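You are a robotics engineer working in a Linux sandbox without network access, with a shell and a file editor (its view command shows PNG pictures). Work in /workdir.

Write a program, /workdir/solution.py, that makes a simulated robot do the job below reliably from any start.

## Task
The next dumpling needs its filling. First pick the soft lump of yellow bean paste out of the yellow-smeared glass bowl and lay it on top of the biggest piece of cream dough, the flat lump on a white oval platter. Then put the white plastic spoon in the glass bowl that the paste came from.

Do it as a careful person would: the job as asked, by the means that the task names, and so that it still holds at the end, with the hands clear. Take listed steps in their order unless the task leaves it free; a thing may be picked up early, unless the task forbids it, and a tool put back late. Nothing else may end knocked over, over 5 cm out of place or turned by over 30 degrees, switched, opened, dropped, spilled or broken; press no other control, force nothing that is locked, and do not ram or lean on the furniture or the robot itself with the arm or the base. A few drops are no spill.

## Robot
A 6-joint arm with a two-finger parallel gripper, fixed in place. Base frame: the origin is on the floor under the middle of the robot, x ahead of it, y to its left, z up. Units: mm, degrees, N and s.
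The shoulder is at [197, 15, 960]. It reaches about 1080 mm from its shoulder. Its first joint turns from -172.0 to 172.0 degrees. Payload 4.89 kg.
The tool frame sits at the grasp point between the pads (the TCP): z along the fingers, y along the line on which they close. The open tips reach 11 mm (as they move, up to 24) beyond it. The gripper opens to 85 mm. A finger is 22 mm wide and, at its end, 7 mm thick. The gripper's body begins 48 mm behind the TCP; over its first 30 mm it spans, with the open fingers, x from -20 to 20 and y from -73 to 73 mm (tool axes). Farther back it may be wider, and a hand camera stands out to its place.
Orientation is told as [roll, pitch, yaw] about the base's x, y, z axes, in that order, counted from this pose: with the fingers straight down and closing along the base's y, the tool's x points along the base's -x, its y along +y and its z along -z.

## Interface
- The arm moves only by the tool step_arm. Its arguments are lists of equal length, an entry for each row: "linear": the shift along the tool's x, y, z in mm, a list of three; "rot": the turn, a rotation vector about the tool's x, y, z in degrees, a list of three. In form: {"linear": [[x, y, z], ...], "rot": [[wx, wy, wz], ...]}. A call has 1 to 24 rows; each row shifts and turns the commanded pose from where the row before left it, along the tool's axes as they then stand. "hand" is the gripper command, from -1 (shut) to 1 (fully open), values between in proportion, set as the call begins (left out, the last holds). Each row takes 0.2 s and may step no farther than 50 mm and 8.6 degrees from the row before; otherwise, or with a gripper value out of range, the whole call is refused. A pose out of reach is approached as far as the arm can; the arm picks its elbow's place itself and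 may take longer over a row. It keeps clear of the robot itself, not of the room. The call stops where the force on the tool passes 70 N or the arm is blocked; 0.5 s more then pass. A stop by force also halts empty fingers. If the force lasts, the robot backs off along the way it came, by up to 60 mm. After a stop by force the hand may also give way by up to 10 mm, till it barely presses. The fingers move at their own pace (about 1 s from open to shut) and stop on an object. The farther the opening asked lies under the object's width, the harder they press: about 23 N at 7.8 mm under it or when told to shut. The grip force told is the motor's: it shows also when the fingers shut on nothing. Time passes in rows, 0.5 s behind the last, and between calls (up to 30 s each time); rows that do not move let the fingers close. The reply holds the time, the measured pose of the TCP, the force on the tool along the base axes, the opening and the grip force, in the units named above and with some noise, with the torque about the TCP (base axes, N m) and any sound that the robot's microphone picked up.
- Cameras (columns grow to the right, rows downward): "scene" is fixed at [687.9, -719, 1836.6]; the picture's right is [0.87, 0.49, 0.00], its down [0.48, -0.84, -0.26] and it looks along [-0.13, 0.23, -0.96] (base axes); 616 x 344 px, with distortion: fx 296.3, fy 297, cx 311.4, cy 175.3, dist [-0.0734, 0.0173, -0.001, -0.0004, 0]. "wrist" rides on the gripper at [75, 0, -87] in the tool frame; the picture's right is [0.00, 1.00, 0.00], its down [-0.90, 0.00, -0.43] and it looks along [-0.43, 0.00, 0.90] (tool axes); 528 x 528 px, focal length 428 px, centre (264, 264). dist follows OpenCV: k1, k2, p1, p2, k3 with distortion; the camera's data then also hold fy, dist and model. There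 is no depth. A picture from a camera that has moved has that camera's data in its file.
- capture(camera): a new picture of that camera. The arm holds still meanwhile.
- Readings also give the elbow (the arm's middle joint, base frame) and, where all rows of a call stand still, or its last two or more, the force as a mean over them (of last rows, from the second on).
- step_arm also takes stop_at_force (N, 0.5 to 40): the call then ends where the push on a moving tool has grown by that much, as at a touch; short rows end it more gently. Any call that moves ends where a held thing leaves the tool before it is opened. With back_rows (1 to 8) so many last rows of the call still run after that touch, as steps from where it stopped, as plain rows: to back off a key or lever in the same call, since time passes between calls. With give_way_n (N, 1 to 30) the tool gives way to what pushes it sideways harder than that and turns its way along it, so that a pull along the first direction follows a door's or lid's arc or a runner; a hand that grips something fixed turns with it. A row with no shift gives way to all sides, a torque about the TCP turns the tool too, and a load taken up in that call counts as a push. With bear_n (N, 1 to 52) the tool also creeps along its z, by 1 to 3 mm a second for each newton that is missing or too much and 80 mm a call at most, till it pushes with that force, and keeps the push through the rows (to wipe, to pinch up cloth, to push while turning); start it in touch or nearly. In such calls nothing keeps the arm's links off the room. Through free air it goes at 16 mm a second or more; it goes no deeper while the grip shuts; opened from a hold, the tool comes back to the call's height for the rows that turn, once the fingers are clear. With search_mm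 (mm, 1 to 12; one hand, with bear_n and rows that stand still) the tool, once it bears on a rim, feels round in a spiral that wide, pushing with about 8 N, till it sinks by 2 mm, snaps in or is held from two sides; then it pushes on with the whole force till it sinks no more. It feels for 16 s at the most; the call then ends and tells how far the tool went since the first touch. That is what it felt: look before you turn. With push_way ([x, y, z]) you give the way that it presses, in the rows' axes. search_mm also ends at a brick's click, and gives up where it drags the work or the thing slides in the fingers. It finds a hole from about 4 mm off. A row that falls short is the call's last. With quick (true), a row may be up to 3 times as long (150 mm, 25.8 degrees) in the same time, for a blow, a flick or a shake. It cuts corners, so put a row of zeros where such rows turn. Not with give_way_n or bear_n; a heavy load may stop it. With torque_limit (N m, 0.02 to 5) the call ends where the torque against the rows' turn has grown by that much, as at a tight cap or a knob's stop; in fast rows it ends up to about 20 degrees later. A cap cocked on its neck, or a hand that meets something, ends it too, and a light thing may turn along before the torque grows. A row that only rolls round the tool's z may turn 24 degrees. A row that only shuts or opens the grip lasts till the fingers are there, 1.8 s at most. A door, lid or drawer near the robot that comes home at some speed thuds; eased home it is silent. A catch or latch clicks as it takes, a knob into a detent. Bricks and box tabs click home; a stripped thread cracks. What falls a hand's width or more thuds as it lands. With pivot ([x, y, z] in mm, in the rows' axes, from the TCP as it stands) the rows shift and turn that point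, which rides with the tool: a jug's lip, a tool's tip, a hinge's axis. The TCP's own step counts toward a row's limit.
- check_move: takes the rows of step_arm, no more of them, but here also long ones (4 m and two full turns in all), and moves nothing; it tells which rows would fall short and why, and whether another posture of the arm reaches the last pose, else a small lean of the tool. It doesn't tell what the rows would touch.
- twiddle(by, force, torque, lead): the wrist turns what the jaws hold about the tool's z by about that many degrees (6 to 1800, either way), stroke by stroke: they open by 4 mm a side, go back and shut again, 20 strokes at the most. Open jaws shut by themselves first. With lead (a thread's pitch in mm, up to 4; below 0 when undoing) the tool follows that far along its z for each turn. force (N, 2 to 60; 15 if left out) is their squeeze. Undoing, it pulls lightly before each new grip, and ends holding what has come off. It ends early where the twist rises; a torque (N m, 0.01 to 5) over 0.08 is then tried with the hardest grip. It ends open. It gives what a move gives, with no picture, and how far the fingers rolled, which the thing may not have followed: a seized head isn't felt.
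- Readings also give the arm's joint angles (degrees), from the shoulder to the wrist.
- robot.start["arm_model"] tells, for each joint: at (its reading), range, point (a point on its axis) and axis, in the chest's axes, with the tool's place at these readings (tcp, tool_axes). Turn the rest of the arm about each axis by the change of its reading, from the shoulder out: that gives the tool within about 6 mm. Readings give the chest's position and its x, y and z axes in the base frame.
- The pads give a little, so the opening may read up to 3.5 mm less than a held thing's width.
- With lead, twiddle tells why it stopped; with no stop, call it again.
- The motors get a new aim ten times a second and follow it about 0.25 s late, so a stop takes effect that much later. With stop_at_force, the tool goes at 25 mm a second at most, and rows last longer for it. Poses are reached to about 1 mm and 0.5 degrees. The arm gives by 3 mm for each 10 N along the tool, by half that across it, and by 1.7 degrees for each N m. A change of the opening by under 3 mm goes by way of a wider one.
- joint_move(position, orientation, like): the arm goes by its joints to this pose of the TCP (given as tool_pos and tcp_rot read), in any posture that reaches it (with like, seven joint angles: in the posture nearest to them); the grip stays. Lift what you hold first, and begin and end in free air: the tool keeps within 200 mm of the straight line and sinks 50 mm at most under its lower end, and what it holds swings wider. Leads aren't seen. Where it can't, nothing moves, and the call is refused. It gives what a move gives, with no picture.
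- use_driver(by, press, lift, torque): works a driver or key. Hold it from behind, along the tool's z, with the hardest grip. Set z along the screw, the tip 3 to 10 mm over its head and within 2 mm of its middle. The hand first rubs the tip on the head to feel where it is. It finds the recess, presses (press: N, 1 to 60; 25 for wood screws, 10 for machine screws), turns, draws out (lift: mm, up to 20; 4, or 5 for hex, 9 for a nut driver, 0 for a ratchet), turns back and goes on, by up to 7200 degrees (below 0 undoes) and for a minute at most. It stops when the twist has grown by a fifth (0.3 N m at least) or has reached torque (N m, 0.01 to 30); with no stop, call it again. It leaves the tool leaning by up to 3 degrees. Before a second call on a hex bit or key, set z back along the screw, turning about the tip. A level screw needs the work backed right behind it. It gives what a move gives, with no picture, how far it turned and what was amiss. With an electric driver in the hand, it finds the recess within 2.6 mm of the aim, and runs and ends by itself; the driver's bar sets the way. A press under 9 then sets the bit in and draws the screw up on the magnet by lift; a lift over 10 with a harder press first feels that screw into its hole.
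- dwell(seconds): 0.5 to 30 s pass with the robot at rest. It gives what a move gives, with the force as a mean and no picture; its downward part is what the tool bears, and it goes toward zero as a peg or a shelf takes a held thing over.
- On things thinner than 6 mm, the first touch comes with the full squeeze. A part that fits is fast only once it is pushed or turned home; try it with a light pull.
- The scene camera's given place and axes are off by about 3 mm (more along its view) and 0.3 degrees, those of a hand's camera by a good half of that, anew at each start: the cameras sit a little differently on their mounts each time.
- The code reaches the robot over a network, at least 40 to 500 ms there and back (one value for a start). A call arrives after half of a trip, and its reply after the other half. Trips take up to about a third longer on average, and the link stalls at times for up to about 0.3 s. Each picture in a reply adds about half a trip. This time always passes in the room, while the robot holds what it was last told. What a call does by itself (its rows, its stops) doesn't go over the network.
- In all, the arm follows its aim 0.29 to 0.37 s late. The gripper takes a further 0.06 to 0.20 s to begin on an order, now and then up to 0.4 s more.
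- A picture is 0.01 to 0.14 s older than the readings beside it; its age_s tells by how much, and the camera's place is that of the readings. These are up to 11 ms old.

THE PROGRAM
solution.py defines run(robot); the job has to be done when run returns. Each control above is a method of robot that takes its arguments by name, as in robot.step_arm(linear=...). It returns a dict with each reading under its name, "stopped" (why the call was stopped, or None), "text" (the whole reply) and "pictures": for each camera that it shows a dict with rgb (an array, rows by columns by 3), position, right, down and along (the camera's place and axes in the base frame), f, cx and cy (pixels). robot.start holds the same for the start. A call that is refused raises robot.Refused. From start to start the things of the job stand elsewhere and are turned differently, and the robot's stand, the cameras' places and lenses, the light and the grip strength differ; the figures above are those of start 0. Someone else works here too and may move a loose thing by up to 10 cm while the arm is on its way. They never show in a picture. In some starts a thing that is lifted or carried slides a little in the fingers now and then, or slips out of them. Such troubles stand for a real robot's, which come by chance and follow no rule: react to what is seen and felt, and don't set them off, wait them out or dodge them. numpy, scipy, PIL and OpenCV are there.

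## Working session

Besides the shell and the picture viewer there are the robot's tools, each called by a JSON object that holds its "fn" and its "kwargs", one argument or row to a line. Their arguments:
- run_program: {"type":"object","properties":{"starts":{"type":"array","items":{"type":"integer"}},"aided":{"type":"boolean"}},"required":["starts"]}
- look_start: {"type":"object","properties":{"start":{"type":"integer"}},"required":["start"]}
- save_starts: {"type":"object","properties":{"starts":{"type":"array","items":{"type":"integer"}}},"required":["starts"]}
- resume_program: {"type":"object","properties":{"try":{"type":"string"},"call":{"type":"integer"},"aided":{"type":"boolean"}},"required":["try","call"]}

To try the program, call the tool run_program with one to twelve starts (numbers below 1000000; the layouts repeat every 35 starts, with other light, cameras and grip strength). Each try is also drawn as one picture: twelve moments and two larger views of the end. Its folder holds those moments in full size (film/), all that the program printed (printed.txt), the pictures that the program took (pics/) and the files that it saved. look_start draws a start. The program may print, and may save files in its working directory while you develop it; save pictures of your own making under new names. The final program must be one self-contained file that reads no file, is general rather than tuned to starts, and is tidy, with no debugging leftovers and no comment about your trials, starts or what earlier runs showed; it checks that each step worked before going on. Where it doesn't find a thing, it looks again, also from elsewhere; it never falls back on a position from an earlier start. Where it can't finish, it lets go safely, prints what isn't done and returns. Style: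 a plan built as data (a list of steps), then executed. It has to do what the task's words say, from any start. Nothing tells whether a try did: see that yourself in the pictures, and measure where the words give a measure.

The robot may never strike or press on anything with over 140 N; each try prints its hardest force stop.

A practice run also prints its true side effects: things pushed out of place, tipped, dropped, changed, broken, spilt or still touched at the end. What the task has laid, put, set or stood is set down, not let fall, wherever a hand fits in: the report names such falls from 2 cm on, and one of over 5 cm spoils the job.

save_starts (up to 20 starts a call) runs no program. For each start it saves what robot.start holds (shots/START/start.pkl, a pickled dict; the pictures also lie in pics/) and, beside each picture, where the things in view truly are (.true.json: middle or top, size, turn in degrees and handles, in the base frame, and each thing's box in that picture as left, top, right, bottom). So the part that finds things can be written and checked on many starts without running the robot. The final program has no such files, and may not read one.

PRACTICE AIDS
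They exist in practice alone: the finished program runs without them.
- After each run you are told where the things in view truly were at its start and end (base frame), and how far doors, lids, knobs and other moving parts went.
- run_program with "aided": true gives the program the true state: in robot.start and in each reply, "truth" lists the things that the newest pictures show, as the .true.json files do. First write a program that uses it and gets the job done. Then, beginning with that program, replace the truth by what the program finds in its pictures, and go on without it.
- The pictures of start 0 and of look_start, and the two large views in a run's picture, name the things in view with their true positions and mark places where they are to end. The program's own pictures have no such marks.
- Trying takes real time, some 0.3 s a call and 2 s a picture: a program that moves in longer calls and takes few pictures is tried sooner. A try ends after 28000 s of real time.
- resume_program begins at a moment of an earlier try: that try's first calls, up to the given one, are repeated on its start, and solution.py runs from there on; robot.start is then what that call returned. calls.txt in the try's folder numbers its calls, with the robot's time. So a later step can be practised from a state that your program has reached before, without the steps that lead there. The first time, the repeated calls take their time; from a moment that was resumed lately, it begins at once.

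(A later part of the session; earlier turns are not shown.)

```bash
cd /workdir && ls dev runs | head -100 && wc -l dev/p*.py && cat dev/p4_job.py
```

```text
dev:
aided.py
base.py
build.sh
data.py
drop.py
ev_scene.py
ev_wrist.py
exp_head.py
final.py
geo.py
harness.py
mont.py
p1_geometry.py
p2_vision.py
p3_arm.py
p4_job.bak
p4_job.py
pics.py
quiet.py
show.py
stats.py
watch.py

runs:
002_start1
004_start0
005_start0
006_start11
006_start27
011_start12
011_start16
011_start2
011_start20
011_start45
011_start49
012_start0
012_start18
012_start3
013_start0
013_start12
013_start16
014_start0
014_start12
014_start16
016_start10
016_start11
016_start14
016_start19
016_start2
016_start20
016_start24
016_start44
016_start45
016_start49
016_start7
016_start8
024_start4
025_start1
025_start10
025_start11
025_start14
025_start2
025_start20
025_start24
025_start44
025_start45
025_start5
025_start8
026_start13
026_start15
026_start17
026_start21
026_start22
026_start23
026_start6
026_start9
027_start25
027_start26
027_start28
027_start29
027_start30
027_start31
  182 dev/p1_geometry.py
  314 dev/p2_vision.py
  101 dev/p3_arm.py
  440 dev/p4_job.py
   10 dev/pics.py
 1047 total
# ---------------------------------------------------------------- the job

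HIGH_LOOK, LOW_LOOK = 300.0, 175.0      # from the hand camera to what it looks at
FREE_HEIGHT = 120.0                     # of the fingertips, when the empty hand travels
LAST_STRETCH = 12 * UP                  # every grip and release ends straight down
MARGIN = 12.0                           # wished for between the hand and the dishes
SPOON_GRIP = [-2.0, 0.0, 2.0]           # on the neck, which stands highest over the platter
SPOON_OPENING, SPOON_REST_TILT = 28.0, 13.0

Option = namedtuple("Option", "cost pose entry opening closed", defaults=[None])


class Job:
    """What is known of the room, and the steps of the job."""

    def __init__(self, robot):
        self.robot, self.arm = robot, Arm(robot)
        self.attempt = 0                # how often the step at hand has failed
        self.counter, self.counter_felt = USUAL_COUNTER, False
        self.stone = {}
        self.scene_correction = np.zeros(3)
        self.places = {}
        self.other_dishes = np.empty((0, 3))
        self.held = None                # the thing in the hand,
        self.taken = None               # the option by which it was gripped
        self.grip = None                # and where it is in the tool frame
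        self.blocked = []               # poses on the way to which the hand met something
        self.squeeze = 0.83             # opening on the paste, as a share of its width

    # ---- looking

    def view_of(self, camera, picture=None):
        picture = picture or self.robot.capture(camera=camera)["pictures"][camera]
        if camera not in self.stone:
            self.stone[camera] = stone_colour(picture["rgb"])
        if camera == "scene":
            return View(picture, self.stone[camera], self.scene_correction)
        view = View(picture, self.stone[camera])
        for side in (1, -1):
            view.hide(to_world(self.arm.pose, finger_points(self.arm.opening) * [1, side, 1]))
        return view

    def look_pose(self, target, distance, side=0.0):
        seen_at = CAMERA_AT + [0, side, 0] + distance * SIGHT
        for tilt in range(-5, 46, 3):
            pose = Pose(np.zeros(3), self.arm.outward(target), tilt)
            pose = shifted(pose, target - to_world(pose, seen_at))
            if self.arm.reaches(pose):
                return pose
        return None

    def look(self, target, distance=HIGH_LOOK, side=0.0):
        pose = self.look_pose(target, distance, side)
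        if pose is None:
            raise Setback("the place to look at is out of reach")
        self.arm.move(pose, 25.0 if self.held else 40.0)
        view = self.view_of("wrist")
        if self.held is PASTE:
            half = self.arm.opening / 2
            view.hide(to_world(self.arm.pose, list(product((-22, 22), (-half, half), (12, 28)))))
        return view

    def expected(self, thing):
        """Where the thing was last seen; failing that, at the dough or amid the fixed picture."""
        picture = self.robot.start["pictures"]["scene"]
        eye, along = np.array(picture["position"]), np.array(picture["along"])
        middle = eye + along * (self.counter - eye[2]) / along[2]
        return at_height(self.places.get(thing, self.places.get(DOUGH, middle)),
                         self.counter + thing.height)

    def spot(self, thing, view, near, radius):
        """Look for the thing in this view and note its place."""
        found = thing.find(view, near, radius)
        if found:
            self.places[thing] = found.at
        return found

    def spot_in_scene(self, thing, scene):
        return self.spot(thing, scene, self.expected(thing), 300 if thing is SPOON else 750)

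    def search(self, thing):
        """Look for a missing thing from above and from all round, with both cameras."""
        middle = self.expected(thing)
        for shift in [0 * UP, *(160 * direction(np.arange(0, 360, 60)))]:
            if self.look_pose(middle + shift, HIGH_LOOK):
                self.rise(FREE_HEIGHT)
                if (self.spot(thing, self.look(middle + shift), middle + shift, 150)
                        or self.spot_in_scene(thing, self.view_of("scene"))):
                    return
        raise Setback(f"the {thing.name} is not to be seen")

    def locate(self, thing, distance=HIGH_LOOK):
        """Bring the thing into the middle of the hand camera's view; returns it and the view."""
        if thing not in self.places:
            self.search(thing)
        for side in (0, 0, 30, -30):
            aim = self.places[thing]
            view = self.look(aim, distance, side)
            found = self.spot(thing, view, aim, 120)
            if found and apart(found.at, aim) < 30:
                return found, view
            if not found:
                self.search(thing)
                distance = HIGH_LOOK
        raise Setback(f"the {thing.name} cannot be seen clearly")

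    def second_look(self, view, target):
        """Note the bowl if this view has it, then look from beside, away from the glass."""
        self.spot(BOWL, view, at_height(target, self.counter + BOWL_HEIGHT), 190)
        side = np.copysign(70, (self.expected(BOWL) - target) @ view.axes[:, 0])
        return self.look(target, side=side)

    def lies_at(self, thing, support, leeway):
        """Whether the thing is seen to lie at the middle of its support."""
        self.rise(FREE_HEIGHT)
        found, view = self.locate(thing)
        if apart(found.at, self.expected(support)) > 150:
            return False
        under = self.spot(support, view, self.expected(support), 120) or self.locate(support)[0]
        return apart(found.at, under.at) < leeway

    # ---- choosing and making moves

    def choose(self, options):
        """The cheapest option in reach, counting want of room and likeness to blocked tries."""
        bowl = [bowl_wall(self.expected(BOWL))] if BOWL in self.places else []
        dishes = cKDTree(np.concatenate([self.other_dishes, *bowl]))
        best, least = None, np.inf
        for option in sorted(options, key=lambda option: option.cost):
            pose = option.pose
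            if option.cost >= least:
                break
            way = [pose] + [backed(shifted(pose, LAST_STRETCH), back) for back in (0, 20, 40, 70)]
            if not all(map(self.arm.reaches, way + self.arm.line_to(option.entry, 40))):
                continue
            hand = hand_points(option.opening)
            room = dishes.query(np.concatenate([to_world(stop, hand) for stop in way]),
                                distance_upper_bound=MARGIN)[0].min()
            repeats = sum(apart(old.at, pose.at) < 30 and abs(old.tilt - pose.tilt) < 12
                          and abs(wrap(old.heading - pose.heading)) < 45 for old in self.blocked)
            cost = option.cost + 8 * max(MARGIN - room, 0) + 40 * repeats
            if room > 3 and cost < least:
                best, least = option, cost
        if best is None:
            raise Setback("there is no way to get the hand there")
        return best

    def raised(self, pose, height):
        """The pose drawn back along the fingers till their tips are so high over the counter."""
        lack = self.counter + height - tips_height(pose, self.arm.opening)
        return backed(pose, max(lack, 0) / np.cos(np.radians(pose.tilt)))

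    def rise(self, height, step=20.0):
        goal = self.raised(self.arm.aim, height)
        if np.linalg.norm(goal.at - self.arm.aim.at) > 2:
            self.arm.move(goal, step)

    def pick_option(self, cost, pose, opening, closed=None):
        entry = self.raised(shifted(pose, LAST_STRETCH), FREE_HEIGHT)
        return Option(cost, pose, entry, opening, closed)

    def hover(self, option):
        """Come down along the fingers to a little short of a grip, and look from there."""
        self.arm.set_opening(option.opening)
        self.arm.move(option.entry)
        if self.arm.feel(backed(shifted(option.pose, LAST_STRETCH), 50), 4.0, 5.0):
            self.blocked.append(option.pose)
            raise Setback("something is in the hand's way")
        return self.view_of("wrist")

    def lower(self, pose, force, overshoot):
        """Go on to the pose and past it until a touch; returns how far above it that came."""
        touched = (self.arm.feel(shifted(pose, LAST_STRETCH), force + 1, 5.0)
                   or self.arm.feel(shifted(pose, -overshoot * UP), force, 2.0))
        return self.arm.pose.at[2] - pose.at[2] if touched else None

    def release(self, opening):
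        self.arm.set_opening(opening)
        self.held = None
        self.rise(FREE_HEIGHT, 15.0)

    def lost(self, resume):
        thing, self.held = self.held, None
        self.places[thing] = at_height(self.arm.pose.at, self.counter + thing.height)
        return Setback(f"the {thing.name} is not in the hand", resume)

    # ---- the steps: the room

    def survey(self):
        """Measure the counter's height and take everything's place from the fixed camera."""
        picture = self.robot.start["pictures"]["scene"]
        scene = self.view_of("scene", picture)
        if not self.spot_in_scene(PASTE, scene):
            self.spot_in_scene(DOUGH, scene)
            self.search(PASTE)
        middle = at_height(self.expected(PASTE), self.counter)
        views = [self.look(middle, HIGH_LOOK + 30 * (1 + self.attempt), side) for side in (40, -40)]
        self.counter = counter_height(views, middle)
        self.places[PASTE] = self.expected(PASTE)
        rough = self.spot_in_scene(PASTE, scene)
        exact = rough and find_lump(views[1], rough.at, 20)
        if exact:
            self.scene_correction = exact.at - rough.at
            scene = self.view_of("scene", picture)
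        for thing in (PASTE, DOUGH, BOWL, SPOON):
            self.spot_in_scene(thing, scene)
        rims = find_rims(scene, at_height(middle, self.counter + BOWL_HEIGHT), 450)
        bowls = [bowl_wall(at) for at, _ in rims if apart(at, self.expected(BOWL)) > 30]
        platter = at_height(self.expected(DOUGH), self.counter + PLATTER_HEIGHT)
        self.other_dishes = np.concatenate([find_platter_rim(scene, platter), *bowls])

    def correct_heights(self, by):
        """The first touch tells by how much the hand camera misjudges heights."""
        self.counter, self.counter_felt = self.counter + by, True
        self.places = {thing: at + by * UP for thing, at in self.places.items()}

    # ---- the steps: the paste

    def pinches(self, lump, clutter):
        """Ways to pinch the lump: across it or, where room is short, by its ends."""
        axis, bowl = long_axis(lump.outline), self.expected(BOWL)
        for quarter, skew, tilt in product(range(4), range(-20, 21, 10), range(-30, 31, 5)):
            heading, end_on = axis + 90 * quarter + skew, quarter % 2
            opening = breadth(lump.outline, heading) + 11
            closed = (self.squeeze - 0.13 * end_on) * breadth(lump.outline, heading - skew)
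            tips = lump.at + 11 * np.sin(np.radians(tilt)) * direction(heading)
            pose = backed(Pose(tips, heading, tilt), tip_reach(closed))
            pose = shifted(pose, (lump.at[2] - LUMP_MIDDLE - tips_height(pose, closed)) * UP)
            sight = to_world(backed(pose, 60), CAMERA_AT) - lump.at
            through_glass = (apart(lump.at + sight * BOWL_HEIGHT / sight[2], bowl) - 15
                             < BOWL_RADIUS < apart(lump.at, bowl))
            offsets = np.abs(to_tool(Pose(tips, heading, 0), clutter))
            underfoot = np.sum((offsets[:, 0] < 12) & (offsets[:, 1] < opening / 2 + 8))
            cost = (25 * end_on + 0.6 * abs(skew) + abs(tilt) + 30 * through_glass
                    + 0.25 * underfoot + 0.03 * abs(wrap(heading - self.arm.outward(lump.at))))
            yield self.pick_option(cost, pose, opening, closed)

    def grip_paste(self):
        self.rise(FREE_HEIGHT)
        lump, view = self.locate(PASTE)
        other_view = self.second_look(view, lump.at)
        other = find_lump(other_view, lump.at, 25)
        if not other:
            raise Setback("the paste is no longer where it was")
        at, miss = crossing([view.eye, other_view.eye], [lump.at, other.at])
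        if miss > 5 or not -12 < at[2] - self.counter < 45:
            raise Setback("the two views of the paste disagree")
        self.places[PASTE] = at

        option = self.choose(self.pinches(Patch(at, lump.outline), find_clutter(view, at)))
        lump = find_lump(self.hover(option), at, 10)
        if not lump:
            raise Setback("the paste is no longer where it was")
        pose = shifted(option.pose, lump.at - at)
        touch = self.lower(pose, 2.5, 15)
        if touch is None or touch > 11:
            self.blocked.append(pose)
            raise Setback("the fingertips did not come down beside the paste")
        floor = tips_height(self.arm.pose, self.arm.opening)
        if not self.counter_felt:
            self.correct_heights(floor - max(at[2] - LUMP_MIDDLE - 1.5, self.counter))
        lift = floor + 1.2 - tips_height(self.arm.aim, option.closed)
        self.arm.move(shifted(self.arm.aim, lift * UP))
        self.arm.close_softly(option.closed)
        self.held, self.taken = PASTE, option._replace(pose=self.arm.aim)
        self.grip = to_tool(self.arm.pose, at_height(lump.at, floor + LUMP_MIDDLE))

    def paste_in_hand(self):
        """The lump between the fingers; if it is gone, the next pinch will be firmer."""
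        lump = find_lump(self.view_of("wrist"), to_world(self.arm.pose, self.grip), 16)
        if not lump:
            self.squeeze = max(self.squeeze - 0.05, 0.73)
            raise self.lost("check paste")
        self.grip = to_tool(self.arm.pose, lump.at)
        return lump

    def lay_paste(self):
        """Carry the lump low, and let it go just over the dough, lengthwise."""
        self.rise(BOWL_HEIGHT + 14, 10.0)
        lump, heading = self.paste_in_hand(), self.arm.pose.heading
        dough, _ = self.locate(DOUGH, LOW_LOOK)
        axis, options = long_axis(dough.outline), []
        for turn in range(-180, 180, 10):
            pose = Pose(np.zeros(3), heading + turn, self.taken.pose.tilt)
            lift = self.counter + DOUGH_TOP + 1.7 - tips_height(pose, self.arm.opening)
            pose = shifted(pose, at_height(dough.at - to_world(pose, self.grip), lift))
            cost = (breadth(lump.outline, axis - turn)
                    + 0.08 * abs(wrap(pose.heading - self.arm.pose.heading)))
            options.append(Option(cost, pose, shifted(pose, 40 * UP), self.arm.opening + 9))
        option = self.choose(options)
        self.arm.move(option.entry, 15.0)
        self.paste_in_hand()
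        pose = shifted(option.pose, at_height(dough.at - to_world(option.pose, self.grip), 0))
        touch = self.lower(pose, 1.5, 0)
        if touch is not None and touch > 12:
            raise Setback("the hand was stopped above the dough")
        self.places[PASTE] = at_height(dough.at, self.counter + DOUGH_TOP + LUMP_MIDDLE)
        self.release(option.opening)

    def check_paste(self):
        if not self.lies_at(PASTE, DOUGH, 14):
            raise Setback("the paste does not lie on the dough", "grip paste")

    # ---- the steps: the spoon

    def spoon_grips(self, spoon):
        """Ways to grip the handle, best leaning as the hand will have to at the bowl."""
        bowl = at_height(self.expected(BOWL), self.counter + 115)
        outward = self.arm.outward(bowl)
        needed = next((tilt for tilt in range(14, 27, 2) if self.arm.reaches(
            Pose(bowl + 12 * direction(outward), outward, tilt))), 28)
        point = spoon_points(spoon, [SPOON_GRIP])[0]
        for flip, lean in product((1, -1), range(-20, 21, 2)):
            pose = Pose(point, spoon.heading + 90 - 90 * flip, flip * spoon.tilt + lean)
            cost = abs(flip * SPOON_REST_TILT + lean - needed)
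            yield self.pick_option(cost, backed(pose, tip_reach(SPOON_OPENING) - 10), SPOON_OPENING)

    def note_spoon_grip(self, spoon):
        self.grip = to_tool(self.arm.pose, spoon_points(spoon, [[0, 0, 0], [50, 0, 0]])) * [1, 0, 1]

    def grip_spoon(self):
        self.rise(FREE_HEIGHT)
        spoon, view = self.locate(SPOON)
        views = [view, self.second_look(view, spoon.at)]
        spoon, score = fit_spoon(views, spoon._replace(tilt=7.0), (3, 3, 10, 2, 10))
        if score < 0.55:
            raise Setback("the two views of the spoon disagree")
        self.places[SPOON] = spoon.at
        self.spot_in_scene(BOWL, self.view_of("scene"))

        option = self.choose(self.spoon_grips(spoon))
        nearer, score = fit_spoon([self.hover(option)], spoon, (3, 3, 2, 2, 2))
        if score < 0.55:
            raise Setback("the spoon is no longer where it was")
        pose = shifted(option.pose, nearer.at - spoon.at)
        touch = self.lower(pose, 2.5, 9)
        if touch is not None and touch > 12:
            self.blocked.append(pose)
            raise Setback("the fingertips did not come down beside the handle")
        self.arm.move(backed(self.arm.aim, 1.5))
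        self.arm.set_opening(0)
        if not 4 < self.arm.opening < 15:
            self.release(SPOON_OPENING)
            raise Setback("the fingers did not close on the handle")
        self.held, self.taken = SPOON, option._replace(pose=self.arm.aim)
        self.note_spoon_grip(nearer)

    def check_spoon_held(self):
        if self.arm.opening < 3:
            raise self.lost("grip spoon")

    def lift_spoon(self):
        """Ease the spoon up and away from what its tip rests against, then lift it."""
        self.check_spoon_held()
        spoon = carried_spoon(self.arm.pose, self.grip)
        self.arm.move(shifted(self.arm.aim, 3 * direction(spoon.heading) + 15 * UP), 6.0)
        self.rise(BOWL_HEIGHT + 30)
        self.check_spoon_held()

    def put_spoon(self):
        """Lower the spoon into the bowl, lying as it will rest, until it touches."""
        self.check_spoon_held()
        self.rise(BOWL_HEIGHT + 30)
        bowl, view = self.locate(BOWL, LOW_LOOK)
        self.check_spoon_held()
        spoon, score = fit_spoon([view], carried_spoon(self.arm.pose, self.grip), (6, 6, 3, 1, 2))
        if score > 0.5:
            self.note_spoon_grip(spoon)

        foot, options = at_height(bowl.at, self.counter), []
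        for turn, tilt in product(range(-135, 136, 15), range(-30, 43, 2)):
            pose = Pose(np.zeros(3), self.arm.outward(foot) + turn, tilt)
            spoon = carried_spoon(pose, self.grip)
            if -6 < spoon.tilt < 28:
                pose = shifted(pose, foot + resting_place(spoon) - spoon.at)
                cost = abs(spoon.tilt - SPOON_REST_TILT) + 0.5 * abs(tilt) + 0.1 * abs(turn)
                options.append(Option(cost, pose, shifted(pose, 60 * UP), 22.0))
        option = self.choose(options)
        self.arm.move(option.entry, 15.0)
        touch = self.lower(option.pose, 1.5, 14)
        self.check_spoon_held()
        if touch is None or touch > min(18 + 6 * self.attempt, 32):
            self.blocked.append(option.pose)
            self.arm.move(option.entry, 15.0)
            raise Setback("the spoon did not come to rest in the bowl")
        self.places[SPOON] = carried_spoon(self.arm.pose, self.grip).at
        self.release(option.opening)

    def check_spoon(self):
        if not self.lies_at(SPOON, BOWL, 35):
            raise Setback("the spoon does not lie in the bowl", "grip spoon")

    def leave_safely(self):
        """Set down what is in the hand where it was taken, and draw the hand clear."""
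        self.rise(FREE_HEIGHT)
        if self.held:
            self.arm.move(self.taken.entry, 25.0)
            self.arm.feel(self.taken.pose, 1.5)
            self.release(self.taken.opening)


Step = namedtuple("Step", "name action goal tries")
PLAN = [
    Step("survey", Job.survey, "find the things", 3),
    Step("grip paste", Job.grip_paste, "pinch the bean paste", 8),
    Step("lay paste", Job.lay_paste, "lay it on the biggest piece of dough", 8),
    Step("check paste", Job.check_paste, "see that it lies there", 7),
    Step("grip spoon", Job.grip_spoon, "grip the spoon", 8),
    Step("lift spoon", Job.lift_spoon, "lift it", 8),
    Step("put spoon", Job.put_spoon, "put it in the paste bowl", 10),
    Step("check spoon", Job.check_spoon, "see that it lies there", 4),
    Step("check again", Job.check_paste, "see that the paste has stayed on the dough", 3),
]


def run(robot):
    job = Job(robot)
    names = [step.name for step in PLAN]
    failures = dict.fromkeys(names, 0)
    index = 0
    while index < len(PLAN):
        step = PLAN[index]
        job.attempt = failures[step.name]
        try:
            step.action(job)
            index += 1
        except Setback as setback:
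            print(f"{step.name}: {setback}")
            failures[step.name] += 1
            index = names.index(setback.resume or step.name)
            if failures[step.name] >= step.tries:
                break
    if index == len(PLAN):
        print("Done: the paste lies on the dough and the spoon in the paste bowl.")
        return
    try:
        job.leave_safely()
    except Setback as setback:
        print(f"leaving: {setback}")
    print("Not done: " + "; ".join(step.goal for step in PLAN[index:]))
```

```bash
cd /workdir && cat dev/p1_geometry.py dev/p3_arm.py
```

```text
"""Lay the bean paste on the big piece of dough, then put the spoon in the paste bowl.

The fixed camera gives rough places, the hand camera fine ones just before each
grip and release, and every last approach is guarded by touch. Units: mm, degrees.
"""
from collections import namedtuple
from itertools import product

import cv2
import numpy as np
from scipy.spatial import cKDTree
from scipy.spatial.transform import Rotation

# Sizes of the things; heights count from the counter, whose own height is measured.
USUAL_COUNTER = 800.0
LUMP_MIDDLE = 5.5
DOUGH_MIDDLE, DOUGH_TOP = 12.0, 17.0
PLATTER_HEIGHT, PLATTER_AREA = 36.0, 63000.0
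BOWL_RADIUS, BOWL_HEIGHT = 84.5, 64.0
BOWL_INSIDE = np.array([(0, 4.5), (29, 4.5), (38, 7.5), (48, 12), (57, 18.5), (65, 29),
                        (71.5, 40.5), (82, 64)])                        # radius, height
SPOON_SIDE = np.array([(-64.5, 2), (-62, 5.5), (-58, 9.2), (-50, 13.4), (-40, 15), (-31, 13.7),
                       (-23, 9.7), (-17, 5.2), (-9, 4.1), (9, 4.1), (30, 4.9), (55, 5.6),
                       (64.5, 4.2)])                                    # along, half width
SPOON_KEEL = np.array([(-64.5, -3), (-52, -8), (-40, -10), (-25, -7), (0, -2), (64.5, -2)])

UP = np.array([0.0, 0.0, 1.0])
CAMERA_AT = np.array([75.0, 0.0, -87.0])
SIGHT = np.array([-0.34, 0.0, 0.94])    # from the hand camera, just past the fingers

Pose = namedtuple("Pose", "at heading tilt")
Patch = namedtuple("Patch", "at outline", defaults=[None])
Spoon = namedtuple("Spoon", "at heading tilt")


class Setback(Exception):
    """A step did not work out; the plan goes on from the step named, if one is."""

    def __init__(self, reason, resume=None):
        super().__init__(reason)
        self.resume = resume


# ---------------------------------------------------------------- geometry

def wrap(angle):
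    return (angle + 180.0) % 360.0 - 180.0


def direction(heading, rise=0.0):
    """Unit vectors for compass headings and angles of rise."""
    h, r = np.broadcast_arrays(np.radians(heading), np.radians(rise))
    return np.stack([np.cos(h) * np.cos(r), np.sin(h) * np.cos(r), np.sin(r)], -1)


def heading_of(vector):
    return np.degrees(np.arctan2(vector[1], vector[0]))


def apart(a, b):
    """Horizontal distance."""
    return float(np.hypot(a[0] - b[0], a[1] - b[1]))


def breadth(points, heading):
    """Extent of the points across this heading."""
    return np.ptp(points @ direction(heading + 90))


def long_axis(points):
    return min(range(0, 180, 3), key=lambda heading: breadth(points, heading))


def at_height(point, z):
    return np.array([point[0], point[1], z], float)


def axes_of(heading, tilt):
    """Tool axes as columns: fingers down, then swung by tilt toward the heading."""
    return np.stack([-direction(heading, tilt), direction(heading + 90),
                     direction(heading, tilt - 90)], -1)


def to_world(pose, points):
    return pose.at + np.asarray(points, float) @ axes_of(pose.heading, pose.tilt).T


def to_tool(pose, points):
    return (points - pose.at) @ axes_of(pose.heading, pose.tilt)


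def shifted(pose, by):
    return pose._replace(at=pose.at + by)


def backed(pose, distance):
    """The pose drawn back along the fingers."""
    return pose._replace(at=to_world(pose, [0, 0, -distance]))


def tip_reach(opening):
    """How far the fingertips stand beyond the TCP; they swing on links."""
    return 0.945 * np.sqrt(57.15 ** 2 - (opening / 2 - 4.9) ** 2) - 29.6


def tips_height(pose, opening):
    return to_world(pose, [[x, 0, tip_reach(opening)] for x in (-11, 11)])[:, 2].min()


def finger_points(opening):
    """Points of the finger on the tool's +y side, with its linkage."""
    inner, tip, knuckle = opening / 2, tip_reach(opening), 58 + 0.18 * opening
    back = np.array([(11, inner + 7.5, tip), (11, inner + 8, tip - 14), (13, inner + 14, tip - 32),
                     (19, inner + 24, tip - 46), (19, knuckle, -62), (19, knuckle, -74)])
    levels = np.concatenate([np.linspace(a, b, 4) for a, b in zip(back, back[1:])])
    return np.array([(side * x, across, z) for x, y, z in levels for side in (-1, 0, 1)
                     for across in np.linspace(inner, y, 3)])


def hand_points(opening):
    """Points of the whole hand in the tool frame: fingers, body, side box and camera."""
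    finger = finger_points(opening)
    body = [39 * direction(a) + [0, 0, z] for a in range(0, 360, 15) for z in range(-150, -59, 10)]
    boxes = [list(product(*np.linspace(low, high, 5).T)) for low, high in
             (((-56, -21, -118), (-30, 21, -74)), ((60, -15, -116), (91, 15, -80)))]
    return np.concatenate([finger, finger * [1, -1, 1], body, *boxes])


def spoon_points(spoon, local):
    """Places (along, across, up) of the spoon in the base frame; poses may be arrays."""
    axes = np.stack([direction(spoon.heading, spoon.tilt), direction(spoon.heading + 90),
                     direction(spoon.heading, spoon.tilt + 90)], -2)
    return np.asarray(spoon.at)[..., None, :] + np.asarray(local, float) @ axes


def spoon_outline(count):
    """Points round the spoon and their outward normals, in its own axes."""
    along, half = SPOON_SIDE.T
    side = np.stack([along, half, np.interp(along, [-40, -17], [-2, 0])], 1)
    loop = np.concatenate([side, side[::-1] * [1, -1, 1], side[:1]])
    steps = np.linalg.norm(np.diff(loop, axis=0), axis=1)
    run = np.concatenate([[0], np.cumsum(steps)])
    marks = (np.arange(count) * run[-1] / count - steps[-1] / 2) % run[-1]
    points = np.stack([np.interp(marks, run, column) for column in loop.T], 1)
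    tangents = np.roll(points, -1, 0) - np.roll(points, 1, 0)
    normals = np.cross(UP, tangents)
    return points, normals / np.linalg.norm(normals, axis=1, keepdims=True)


def carried_spoon(pose, grip):
    """The spoon's pose, from the places of its middle and its handle in the tool frame."""
    middle, handle = to_world(pose, grip)
    axis = (handle - middle) / np.linalg.norm(handle - middle)
    return Spoon(middle, heading_of(axis), np.degrees(np.arcsin(axis[2])))


def resting_place(spoon):
    """Where the middle of a spoon, so turned, lies in the bowl, counted from the bowl's foot."""
    along, up = SPOON_KEEL.T
    slides = np.arange(-20.0, 31.0)[:, None] * direction(spoon.heading)
    keel = spoon_points(spoon._replace(at=slides), np.stack([along, 0 * along, up], 1))
    lifts = np.max(np.interp(np.linalg.norm(keel[..., :2], axis=-1), *BOWL_INSIDE.T)
                   - keel[..., 2], axis=1)
    return slides[np.argmin(lifts)] + lifts.min() * UP


def bowl_wall(rim):
    """Points of the wall of the bowl that has the middle of its rim here."""
    radii = np.linspace(48, BOWL_INSIDE[-1, 0], 18)
    return np.concatenate([rim + (radius + 1.5) * direction(np.arange(0, 360, 2.0))
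                           + (np.interp(radius, *BOWL_INSIDE.T) - BOWL_HEIGHT) * UP
                           for radius in radii])


def crossing(eyes, points):
    """Where two lines of sight meet, and by how much they miss each other."""
    rays = [(p - e) / np.linalg.norm(p - e) for e, p in zip(eyes, points)]
    s, t = np.linalg.lstsq(np.stack([rays[0], -rays[1]], 1), eyes[1] - eyes[0], rcond=None)[0]
    a, b = eyes[0] + s * rays[0], eyes[1] + t * rays[1]
    return (a + b) / 2, float(np.linalg.norm(a - b))


# ---------------------------------------------------------------- moving

class Arm:
    """The arm and its gripper, commanded in the base frame."""

    def __init__(self, robot):
        self.robot = robot
        model = robot.start["arm_model"]
        joints, axes = np.array(model["point"]), np.array(model["axis"])
        in_plane = joints - np.outer(joints @ axes[1], axes[1])
        self.base = np.array(robot.start["chest position"]) + joints[0]
        self.span = np.linalg.norm(in_plane[[3, 4]] - in_plane[[1, 3]], axis=1).sum()
        self.offset = (joints[5] - joints[0]) @ axes[1]
        self.wrist_link = abs((joints[6] - joints[5]) @ axes[5])
        self.hand_length = abs((model["tcp"] - joints[5]) @ axes[6])
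        self.reading = robot.start
        self.take_bearings()

    @property
    def pose(self):
        _, pitch, yaw = self.reading["tcp_rot"]
        return Pose(np.array(self.reading["tool_pos"], float), yaw, -pitch)

    @property
    def opening(self):
        return self.reading["grip_width"]

    def take_bearings(self):
        """After a stop the rows count from where the tool is, not from where it was sent."""
        turn = Rotation.from_euler("xyz", self.reading["tcp_rot"], degrees=True)
        self.aim, self.aim_axes = self.pose, turn.as_matrix() @ axes_of(0, 0)

    def outward(self, point):
        return heading_of(point - self.base)

    def reaches(self, pose):
        """Whether the elbow and the last joint stay short of their limits."""
        x, _, z = axes_of(pose.heading, pose.tilt).T
        wrist = pose.at - self.hand_length * z - self.base
        radius = np.hypot(*wrist[:2])
        if radius < 2 * self.offset:
            return False
        across = direction(heading_of(wrist) + np.degrees(np.arccos(self.offset / radius)))
        link = np.cross(across, z) / np.linalg.norm(np.cross(across, z))
        stretch = np.linalg.norm(wrist + self.wrist_link * link - self.offset * across)
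        return stretch < self.span - 12 and link @ x > np.cos(np.radians(150))

    def line_to(self, goal, step):
        """Poses along the straight way, turning so that the wrist does not wind up."""
        ends = [[*p.at, self.outward(p.at) + wrap(p.heading - self.outward(p.at)), p.tilt]
                for p in (self.aim, goal)]
        change = np.subtract(*ends)
        count = int(max(np.linalg.norm(change[:3]) / step, np.linalg.norm(change[3:]) / 7)) + 1
        return [Pose(row[:3], *row[3:]) for row in np.linspace(*ends, count + 1)[1:]]

    def send(self, goal, step, **options):
        """Go straight to the goal; returns why the arm stopped short, if it did."""
        poses = self.line_to(goal, step) + [goal, goal]
        for first in range(0, len(poses), 24):
            linear, rot = [], []
            for pose in poses[first:first + 24]:
                axes = axes_of(pose.heading, pose.tilt)
                turn = Rotation.from_matrix(self.aim_axes.T @ axes)
                linear.append(((pose.at - self.aim.at) @ self.aim_axes).tolist())
                rot.append(turn.as_rotvec(degrees=True).tolist())
                self.aim, self.aim_axes = pose, axes
            try:
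                self.reading = self.robot.step_arm(linear=linear, rot=rot, **options)
            except self.robot.Refused as refusal:
                self.take_bearings()
                raise Setback(f"a move was refused ({refusal})") from refusal
            if self.reading["stopped"]:
                self.take_bearings()
                return self.reading["stopped"]
        miss = np.linalg.norm(self.pose.at - goal.at)
        if miss > 4:
            self.take_bearings()
        if miss > 10:
            raise Setback("the arm fell short of its aim")
        return None

    def move(self, goal, step=35.0, **options):
        """A move on which nothing is to be met."""
        stopped = self.send(goal, step, **options)
        if stopped:
            raise Setback(f"the arm was stopped ({stopped})")

    def feel(self, goal, force, step=3.0):
        """Go on gently until a touch; returns whether there was one."""
        return bool(self.send(goal, step, stop_at_force=force))

    def set_opening(self, opening):
        self.reading = self.robot.step_arm(linear=[[0, 0, 0]], rot=[[0, 0, 0]],
                                           hand=float(np.clip(opening / 42.5 - 1, -1, 1)))

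    def close_softly(self, opening):
        """Close by the smallest steps that the gripper takes, so as not to mash what is soft."""
        for count in reversed(range(int((self.opening - opening) / 3.3))):
            self.set_opening(opening + 3.3 * count)
```

```bash
cd /workdir && cat dev/p2_vision.py
```

```text
# ---------------------------------------------------------------- seeing

def blur(image, sigma):
    return cv2.GaussianBlur(image, (0, 0), sigma) if sigma > 0.3 else image


def disc(radius):
    size = 2 * max(1, round(radius)) + 1
    return cv2.getStructuringElement(cv2.MORPH_ELLIPSE, (size, size))


def opened(mask, radius):
    return cv2.morphologyEx(mask.astype(np.uint8), cv2.MORPH_OPEN, disc(radius))


def grown(mask, radius):
    return cv2.dilate(mask.astype(np.uint8), disc(radius)) > 0


def outlines(mask):
    return cv2.findContours(mask.astype(np.uint8), cv2.RETR_EXTERNAL, cv2.CHAIN_APPROX_NONE)[0]


def filled(shape, contour):
    return cv2.drawContours(np.zeros(shape, np.uint8), [contour], 0, 1, -1) > 0


def stone_colour(rgb):
    """Mean colour of the speckled counter, against which all colours are judged."""
    rgb = rgb.astype(np.float32) + 4
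    grey, smooth = np.log(rgb[..., 1]), blur(rgb, 3)
    speckle = cv2.medianBlur(np.abs(blur(grey, 0.7) - blur(grey, 3)), 5)
    speckle = cv2.erode(blur(speckle, 2), disc(4))
    plain = (smooth.min(2) > 0.65 * smooth.max(2)) & (smooth[..., 1] > 0.6 * np.median(rgb))
    stone = smooth[plain & (speckle >= np.percentile(speckle[plain], 75))]
    return np.median(stone / stone[:, 1:2], 0)


def channels(rgb):
    """Log brightness, and red and blue relative to green."""
    logs = np.log(np.maximum(rgb, 1))
    return logs[..., 1], logs[..., 0] - logs[..., 1], logs[..., 2] - logs[..., 1]


class View:
    """One picture with its camera, balanced so that the counter is grey."""

    def __init__(self, picture, stone, correction=0.0):
        self.picture = picture
        self.eye = np.array(picture["position"], float) + correction
        self.axes = np.array([picture[k] for k in ("right", "down", "along")], float).T
        raw = picture["rgb"]
        rgb = (raw.astype(np.float32) + 4) / stone.astype(np.float32)
        burnt_yellow = (raw[..., 0] > 245) & (raw[..., 2] < 180)
        rgb[..., 0] = np.maximum(rgb[..., 0], 1.1 * rgb[..., 1] * burnt_yellow)
        self.rgb = rgb
        self.clear = np.ones(raw.shape[:2], np.float32)

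    def project(self, points):
        local = (np.asarray(points, float) - self.eye) @ self.axes
        depth = np.maximum(local[..., 2], 1.0)
        x, y = (np.clip(local[..., k] / depth, -1.6, 1.6) for k in (0, 1))
        k1, k2, p1, p2, k3 = self.picture.get("dist", np.zeros(5))
        r2 = x * x + y * y
        gain = 1 + r2 * (k1 + r2 * (k2 + r2 * k3))
        x, y = (x * gain + 2 * p1 * x * y + p2 * (r2 + 2 * x * x),
                y * gain + 2 * p2 * x * y + p1 * (r2 + 2 * y * y))
        f = self.picture["f"]
        return np.stack([f * x + self.picture["cx"] - 0.5,
                         self.picture.get("fy", f) * y + self.picture["cy"] - 0.5],
                        -1).astype(np.float32)

    def hide(self, points, margin=3):
        """Leave out the part of the picture that these points cover."""
        hull = cv2.convexHull(np.round(self.project(points)).astype(np.int32))
        self.clear[grown(filled(self.clear.shape, hull), margin)] = 0

    def pixel_size(self, point):
        return np.linalg.norm(point - self.eye) / self.picture["f"]

    def sample(self, points, image):
        """Values of the image at a table of points, and which of them are in sight."""
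        where = self.project(points)
        return (cv2.remap(image, where, None, cv2.INTER_LINEAR, borderMode=cv2.BORDER_REPLICATE),
                cv2.remap(self.clear, where, None, cv2.INTER_LINEAR) > 0.99)


class Chart:
    """A square of a level plane, as the view shows it, seen from straight above."""

    def __init__(self, view, centre, half, cell):
        self.cell = cell
        self.corner = np.array(centre, float) - [half, half, 0]
        count = int(2 * half / cell) + 1
        points = self.place(np.stack(np.meshgrid(np.arange(count), np.arange(count)), -1))
        image = blur(view.rgb, 0.4 * cell / view.pixel_size(np.array(centre, float)))
        self.rgb, self.seen = view.sample(points, image)

    def place(self, cells):
        cells = np.asarray(cells, float)
        return self.corner + np.insert(cells * self.cell, 2, 0, axis=-1)

    def colours(self, smoothing=0.0):
        return channels(blur(self.rgb, smoothing / self.cell))


def cell_for(view, point, finest):
    return float(np.clip(0.5 * view.pixel_size(point), finest, 2.0))


def find_lump(view, near, radius):
    """The compact, deep yellow lump; the smear in the bowl is paler, greener and ragged."""
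    chart = Chart(view, near, radius + 25, cell_for(view, near, 0.5))
    _, red, blue = chart.colours(0.7)
    best, best_rank = None, 0.0
    for least_red in (-0.03, 0.035, 0.07):
        yellow = chart.seen & (blue < -0.42) & (red > least_red) & (red < 0.6)
        for contour in outlines(opened(yellow, 2.5 / chart.cell)):
            area = (cv2.contourArea(contour) + len(contour) / 2) * chart.cell ** 2
            if not 220 < area < 1100:
                continue
            short, long = sorted(np.add(cv2.minAreaRect(contour)[1], 1) * chart.cell)
            inside = filled(yellow.shape, contour)
            depth, warmth = -np.percentile(blue[inside], 25), np.median(red[inside])
            at = chart.place(np.argwhere(inside).mean(0)[::-1])
            if (short < 9 or long > 50 or area < 0.6 * short * long or depth < 0.48
                    or warmth < 0.045 or apart(at, near) > radius):
                continue
            around = grown(inside, 10 / chart.cell) & ~inside
            alone = 1 - np.mean(blue[around] < -0.35)
            rank = (min(depth, 0.75) + 4 * min(warmth, 0.11) + 0.5 * alone
                    + 0.3 * min(area / 500, 1) - 0.2 * apart(at, near) / radius)
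            if rank > best_rank + 0.03:
                best, best_rank = Patch(at, chart.place(contour[:, 0])), rank
    return best


def find_clutter(view, near):
    """Square millimetres round the lump that are taken up by something other than the ground."""
    chart = Chart(view, near, 50, 1.0)
    _, red, blue = chart.colours(1.5)
    warmth = red - blue
    other = (np.abs(warmth - np.median(warmth)) > 0.12) | (np.abs(red - np.median(red)) > 0.2)
    other &= chart.seen & ~grown(blue < -0.3, 4)
    return chart.place(np.argwhere(opened(other, 2))[:, ::-1])


def find_rims(view, near, radius):
    """Middles of the bowls' rims, each with the share of yellow inside; near is at rim height."""
    chart = Chart(view, near, radius + BOWL_RADIUS + 10, cell_for(view, near, 1.5))
    light = chart.colours(1.3)[0]
    _, red, blue = chart.colours(2.0)
    seen = ~grown(~chart.seen, 3)
    slope = np.stack(np.gradient(light, chart.cell)[::-1])
    slope *= seen / (np.hypot(*slope) + 0.015)
    span = int(BOWL_RADIUS / chart.cell) + 3
    offsets = np.stack(np.meshgrid(*[np.arange(-span, span + 1) * chart.cell] * 2))
    distance = np.maximum(np.hypot(*offsets), 1e-6)
    ring = np.clip(1 - np.abs(distance - BOWL_RADIUS - 0.7) / (1.5 * chart.cell), 0, 1)
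    ring, inside = ring / ring.sum(), (distance < BOWL_RADIUS) / np.sum(distance < BOWL_RADIUS)

    def gather(image, kernel):
        return cv2.filter2D(image.astype(np.float32), -1, kernel, borderType=cv2.BORDER_CONSTANT)

    votes = -sum(gather(s, ring * o / distance) for s, o in zip(slope, offsets))
    score = votes / np.sqrt(np.maximum(gather(seen, ring), 0.45))
    yellow = gather(seen * (blue < -0.2) * (red > -0.05) * (red < 0.12), inside)
    convincing = 0.2 if radius < 200 else 0.39      # a wide search meets more chance rings
    rims = []
    while score.max() > convincing:
        cell = cv2.minMaxLoc(score)[3]
        rims.append((chart.place(cell), yellow[cell[::-1]]))
        cv2.circle(score, cell, int(1.7 * BOWL_RADIUS / chart.cell), 0, -1)
    return [rim for rim in rims if apart(rim[0], near) <= radius]


def find_bowl(view, near, radius):
    """The glass bowl that is smeared with more yellow than the lump alone would show."""
    at, yellow = max(find_rims(view, near, radius), key=lambda rim: rim[1], default=(None, 0))
    return Patch(at) if yellow > 0.034 else None


def white_patches(chart):
    """Convex outlines of the large bluish-white surfaces, each with its own mask."""
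    light, red, blue = chart.colours(1.5)
    white = chart.seen & (red - blue < -0.17) & (red - blue > -0.42) & (red > -0.17)
    if not white.any():
        return []
    white &= light > np.percentile(light[white], 70) - 0.45
    white = cv2.morphologyEx(opened(white, 3 / chart.cell), cv2.MORPH_CLOSE, disc(3 / chart.cell))
    return [(cv2.convexHull(c), filled(white.shape, c) & (white > 0)) for c in outlines(white)
            if cv2.contourArea(c) * chart.cell ** 2 > 4000]


def dough_within(chart, hull, white):
    """Inner radius and core of the widest cream patch on this platter, paste included."""
    light, red, blue = (c - np.median(c[white]) for c in chart.colours(0.8))
    inside = ~grown(~filled(white.shape, hull), 4 / chart.cell)
    paste = grown((red - blue > 0.6) & (red > 0.08), 4.5 / chart.cell)
    cream = ((red - blue > 0.075) & (red > 0.02) & (light > -0.55)) | paste
    cream &= inside & chart.seen
    for gap in cv2.findContours(cream.astype(np.uint8), cv2.RETR_LIST, cv2.CHAIN_APPROX_NONE)[0]:
        if cv2.contourArea(gap) * chart.cell ** 2 < 120:
            cream |= filled(cream.shape, gap)
    depth = cv2.distanceTransform(cream.astype(np.uint8), cv2.DIST_L2, 5) * chart.cell
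    if not 16 < depth.max() < 33:
        return None
    labels = cv2.connectedComponents((depth > 0.75 * depth.max()).astype(np.uint8))[1]
    core = chart.place(np.argwhere(labels == labels.flat[np.argmax(depth)])[:, ::-1])
    return depth.max(), Patch(core.mean(0), core)


def find_dough(view, near, radius):
    """Middle of the biggest piece of dough on a white platter."""
    chart = Chart(view, near, radius + 110, cell_for(view, near, 0.8))
    found = [dough_within(chart, *patch) for patch in white_patches(chart)]
    found = [f for f in found if f and apart(f[1].at, near) <= radius]
    return max(found, key=lambda f: f[0])[1] if found else None


def find_platter_rim(view, near):
    """Points round the rim of the platter at this place; none unless all of it is in sight."""
    chart = Chart(view, near, 330, 2.0)
    for hull, _ in white_patches(chart):
        whole = 0.75 < cv2.contourArea(hull) * chart.cell ** 2 / PLATTER_AREA < 1.25
        if whole and cv2.pointPolygonTest(hull, [330 / chart.cell] * 2, False) > 0:
            return chart.place(outlines(filled(chart.seen.shape, hull))[0][:, 0])
    return np.empty((0, 3))


def spoon_edge(inner, outer):
    """How much a step of colour looks like the spoon's edge: it is whiter than the counter
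    and the glass, and warmer than the platter."""
    (light_a, red_a, blue_a), (light_b, red_b, blue_b) = inner, outer
    whiter = (light_a + blue_a - light_b - blue_b) / 0.16
    warmer = (red_a - blue_a - red_b + blue_b) / 0.08
    tint = np.exp(-((red_a - blue_a + 0.145) / 0.11) ** 4)
    return np.tanh(np.maximum(whiter, np.minimum(warmer, 4 + 2 * whiter))) * tint


def fit_spoon(views, start, spread):
    """Fit the spoon's outline to the views; spread is that of x, y, z, heading and tilt."""
    points, normals = spoon_outline(80)
    random = np.random.default_rng(0)
    first, spread = np.array([*start.at, start.heading, start.tilt]), np.array(spread, float)
    mean, scatter = first, np.diag(spread ** 2)
    for width in (3.0, 2.0, 1.2):
        gaps = [max(width, view.pixel_size(start.at)) for view in views]
        images = [blur(v.rgb, 0.45 * g / v.pixel_size(start.at)) for v, g in zip(views, gaps)]
        for _ in range(6):
            tries = random.multivariate_normal(mean, scatter, 300)
            poses = Spoon(tries[:, :3], tries[:, 3], tries[:, 4])
            scores = []
            for view, image, gap in zip(views, images, gaps):
                inner, seen_in = view.sample(spoon_points(poses, points - gap * normals), image)
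                outer, seen_out = view.sample(spoon_points(poses, points + gap * normals), image)
                seen = seen_in & seen_out
                edge = spoon_edge(channels(inner), channels(outer))
                scores.append((edge * seen).sum(1) / np.maximum(seen.sum(1), 0.6 * len(points)))
            rank = np.mean(scores, 0) - 0.002 * (((tries - first) / spread) ** 2).sum(1)
            best = np.argsort(-rank)[:30]
            mean = tries[best].mean(0)
            scatter = 1.3 * np.cov(tries[best].T) + np.diag((0.02 * spread) ** 2)
    return Spoon(mean[:3], wrap(mean[3]), mean[4]), float(np.min(scores, 0)[best[0]])


def find_spoon(view, near, radius):
    """Slide the spoon's outline over the view in all directions and refine the best match."""
    pad = 60
    chart = Chart(view, near, radius + 75, 1.6)
    colours = np.stack(chart.colours(1.3))
    edges = []
    for heading in range(0, 360, 15):
        step = np.round(direction(heading)[:2] * 2.2).astype(int)
        inner, outer = (np.roll(colours, tuple(s * step), (2, 1)) for s in (1, -1))
        edge = np.where(chart.seen, spoon_edge(inner, outer), 0.3).astype(np.float32)
        edges.append(np.pad(edge, pad))
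    points, normals = spoon_outline(40)
    size, matches = len(chart.seen), []
    for heading, tilt in product(range(0, 360, 4), (0.0, 14.0)):
        outline = spoon_points(Spoon(near, heading, tilt), points) - view.eye
        cells = (view.eye + outline * (near[2] - view.eye[2]) / outline[:, 2:] - near) / chart.cell
        cells = np.clip(np.round(cells).astype(int), -pad, pad) + pad
        ways = np.round((heading_of(normals.T) + heading) / 15).astype(int) % len(edges)
        total = sum(edges[w][y:y + size, x:x + size] for (x, y, _), w in zip(cells, ways))
        _, peak, _, cell = cv2.minMaxLoc(total)
        matches.append((peak, Spoon(chart.place(cell), heading, tilt)))
    rough = max(matches, key=lambda match: match[0])[1]
    spoon, score = fit_spoon([view], rough, (4, 4, 8, 3, 6))
    return spoon if score > 0.55 and apart(spoon.at, near) <= radius else None


def counter_height(views, near):
    """The level at which the counter's speckles coincide in two views."""
    def likeness(z, cell):
        charts = [Chart(view, at_height(near, z), 110, cell) for view in views]
        both = charts[0].seen & charts[1].seen
        a, b = ((c.colours()[0] - c.colours(4 * cell)[0]).clip(-0.2, 0.2)[both] for c in charts)
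        return float(a @ b / (np.linalg.norm(a) * np.linalg.norm(b) + 1e-9))

    rough = max(near[2] + np.arange(-80.0, 81, 8), key=lambda z: likeness(z, 2.5))
    fine = max(rough + np.arange(-6, 6.1, 0.5), key=lambda z: likeness(z, 1.0))
    if likeness(fine, 1.0) < 0.25:
        raise Setback("the counter's height cannot be made out")
    return fine


Thing = namedtuple("Thing", "name find height")
PASTE = Thing("bean paste", find_lump, LUMP_MIDDLE)
DOUGH = Thing("big piece of dough", find_dough, DOUGH_MIDDLE)
BOWL = Thing("paste bowl", find_bowl, BOWL_HEIGHT)
SPOON = Thing("spoon", find_spoon, 20.0)
```

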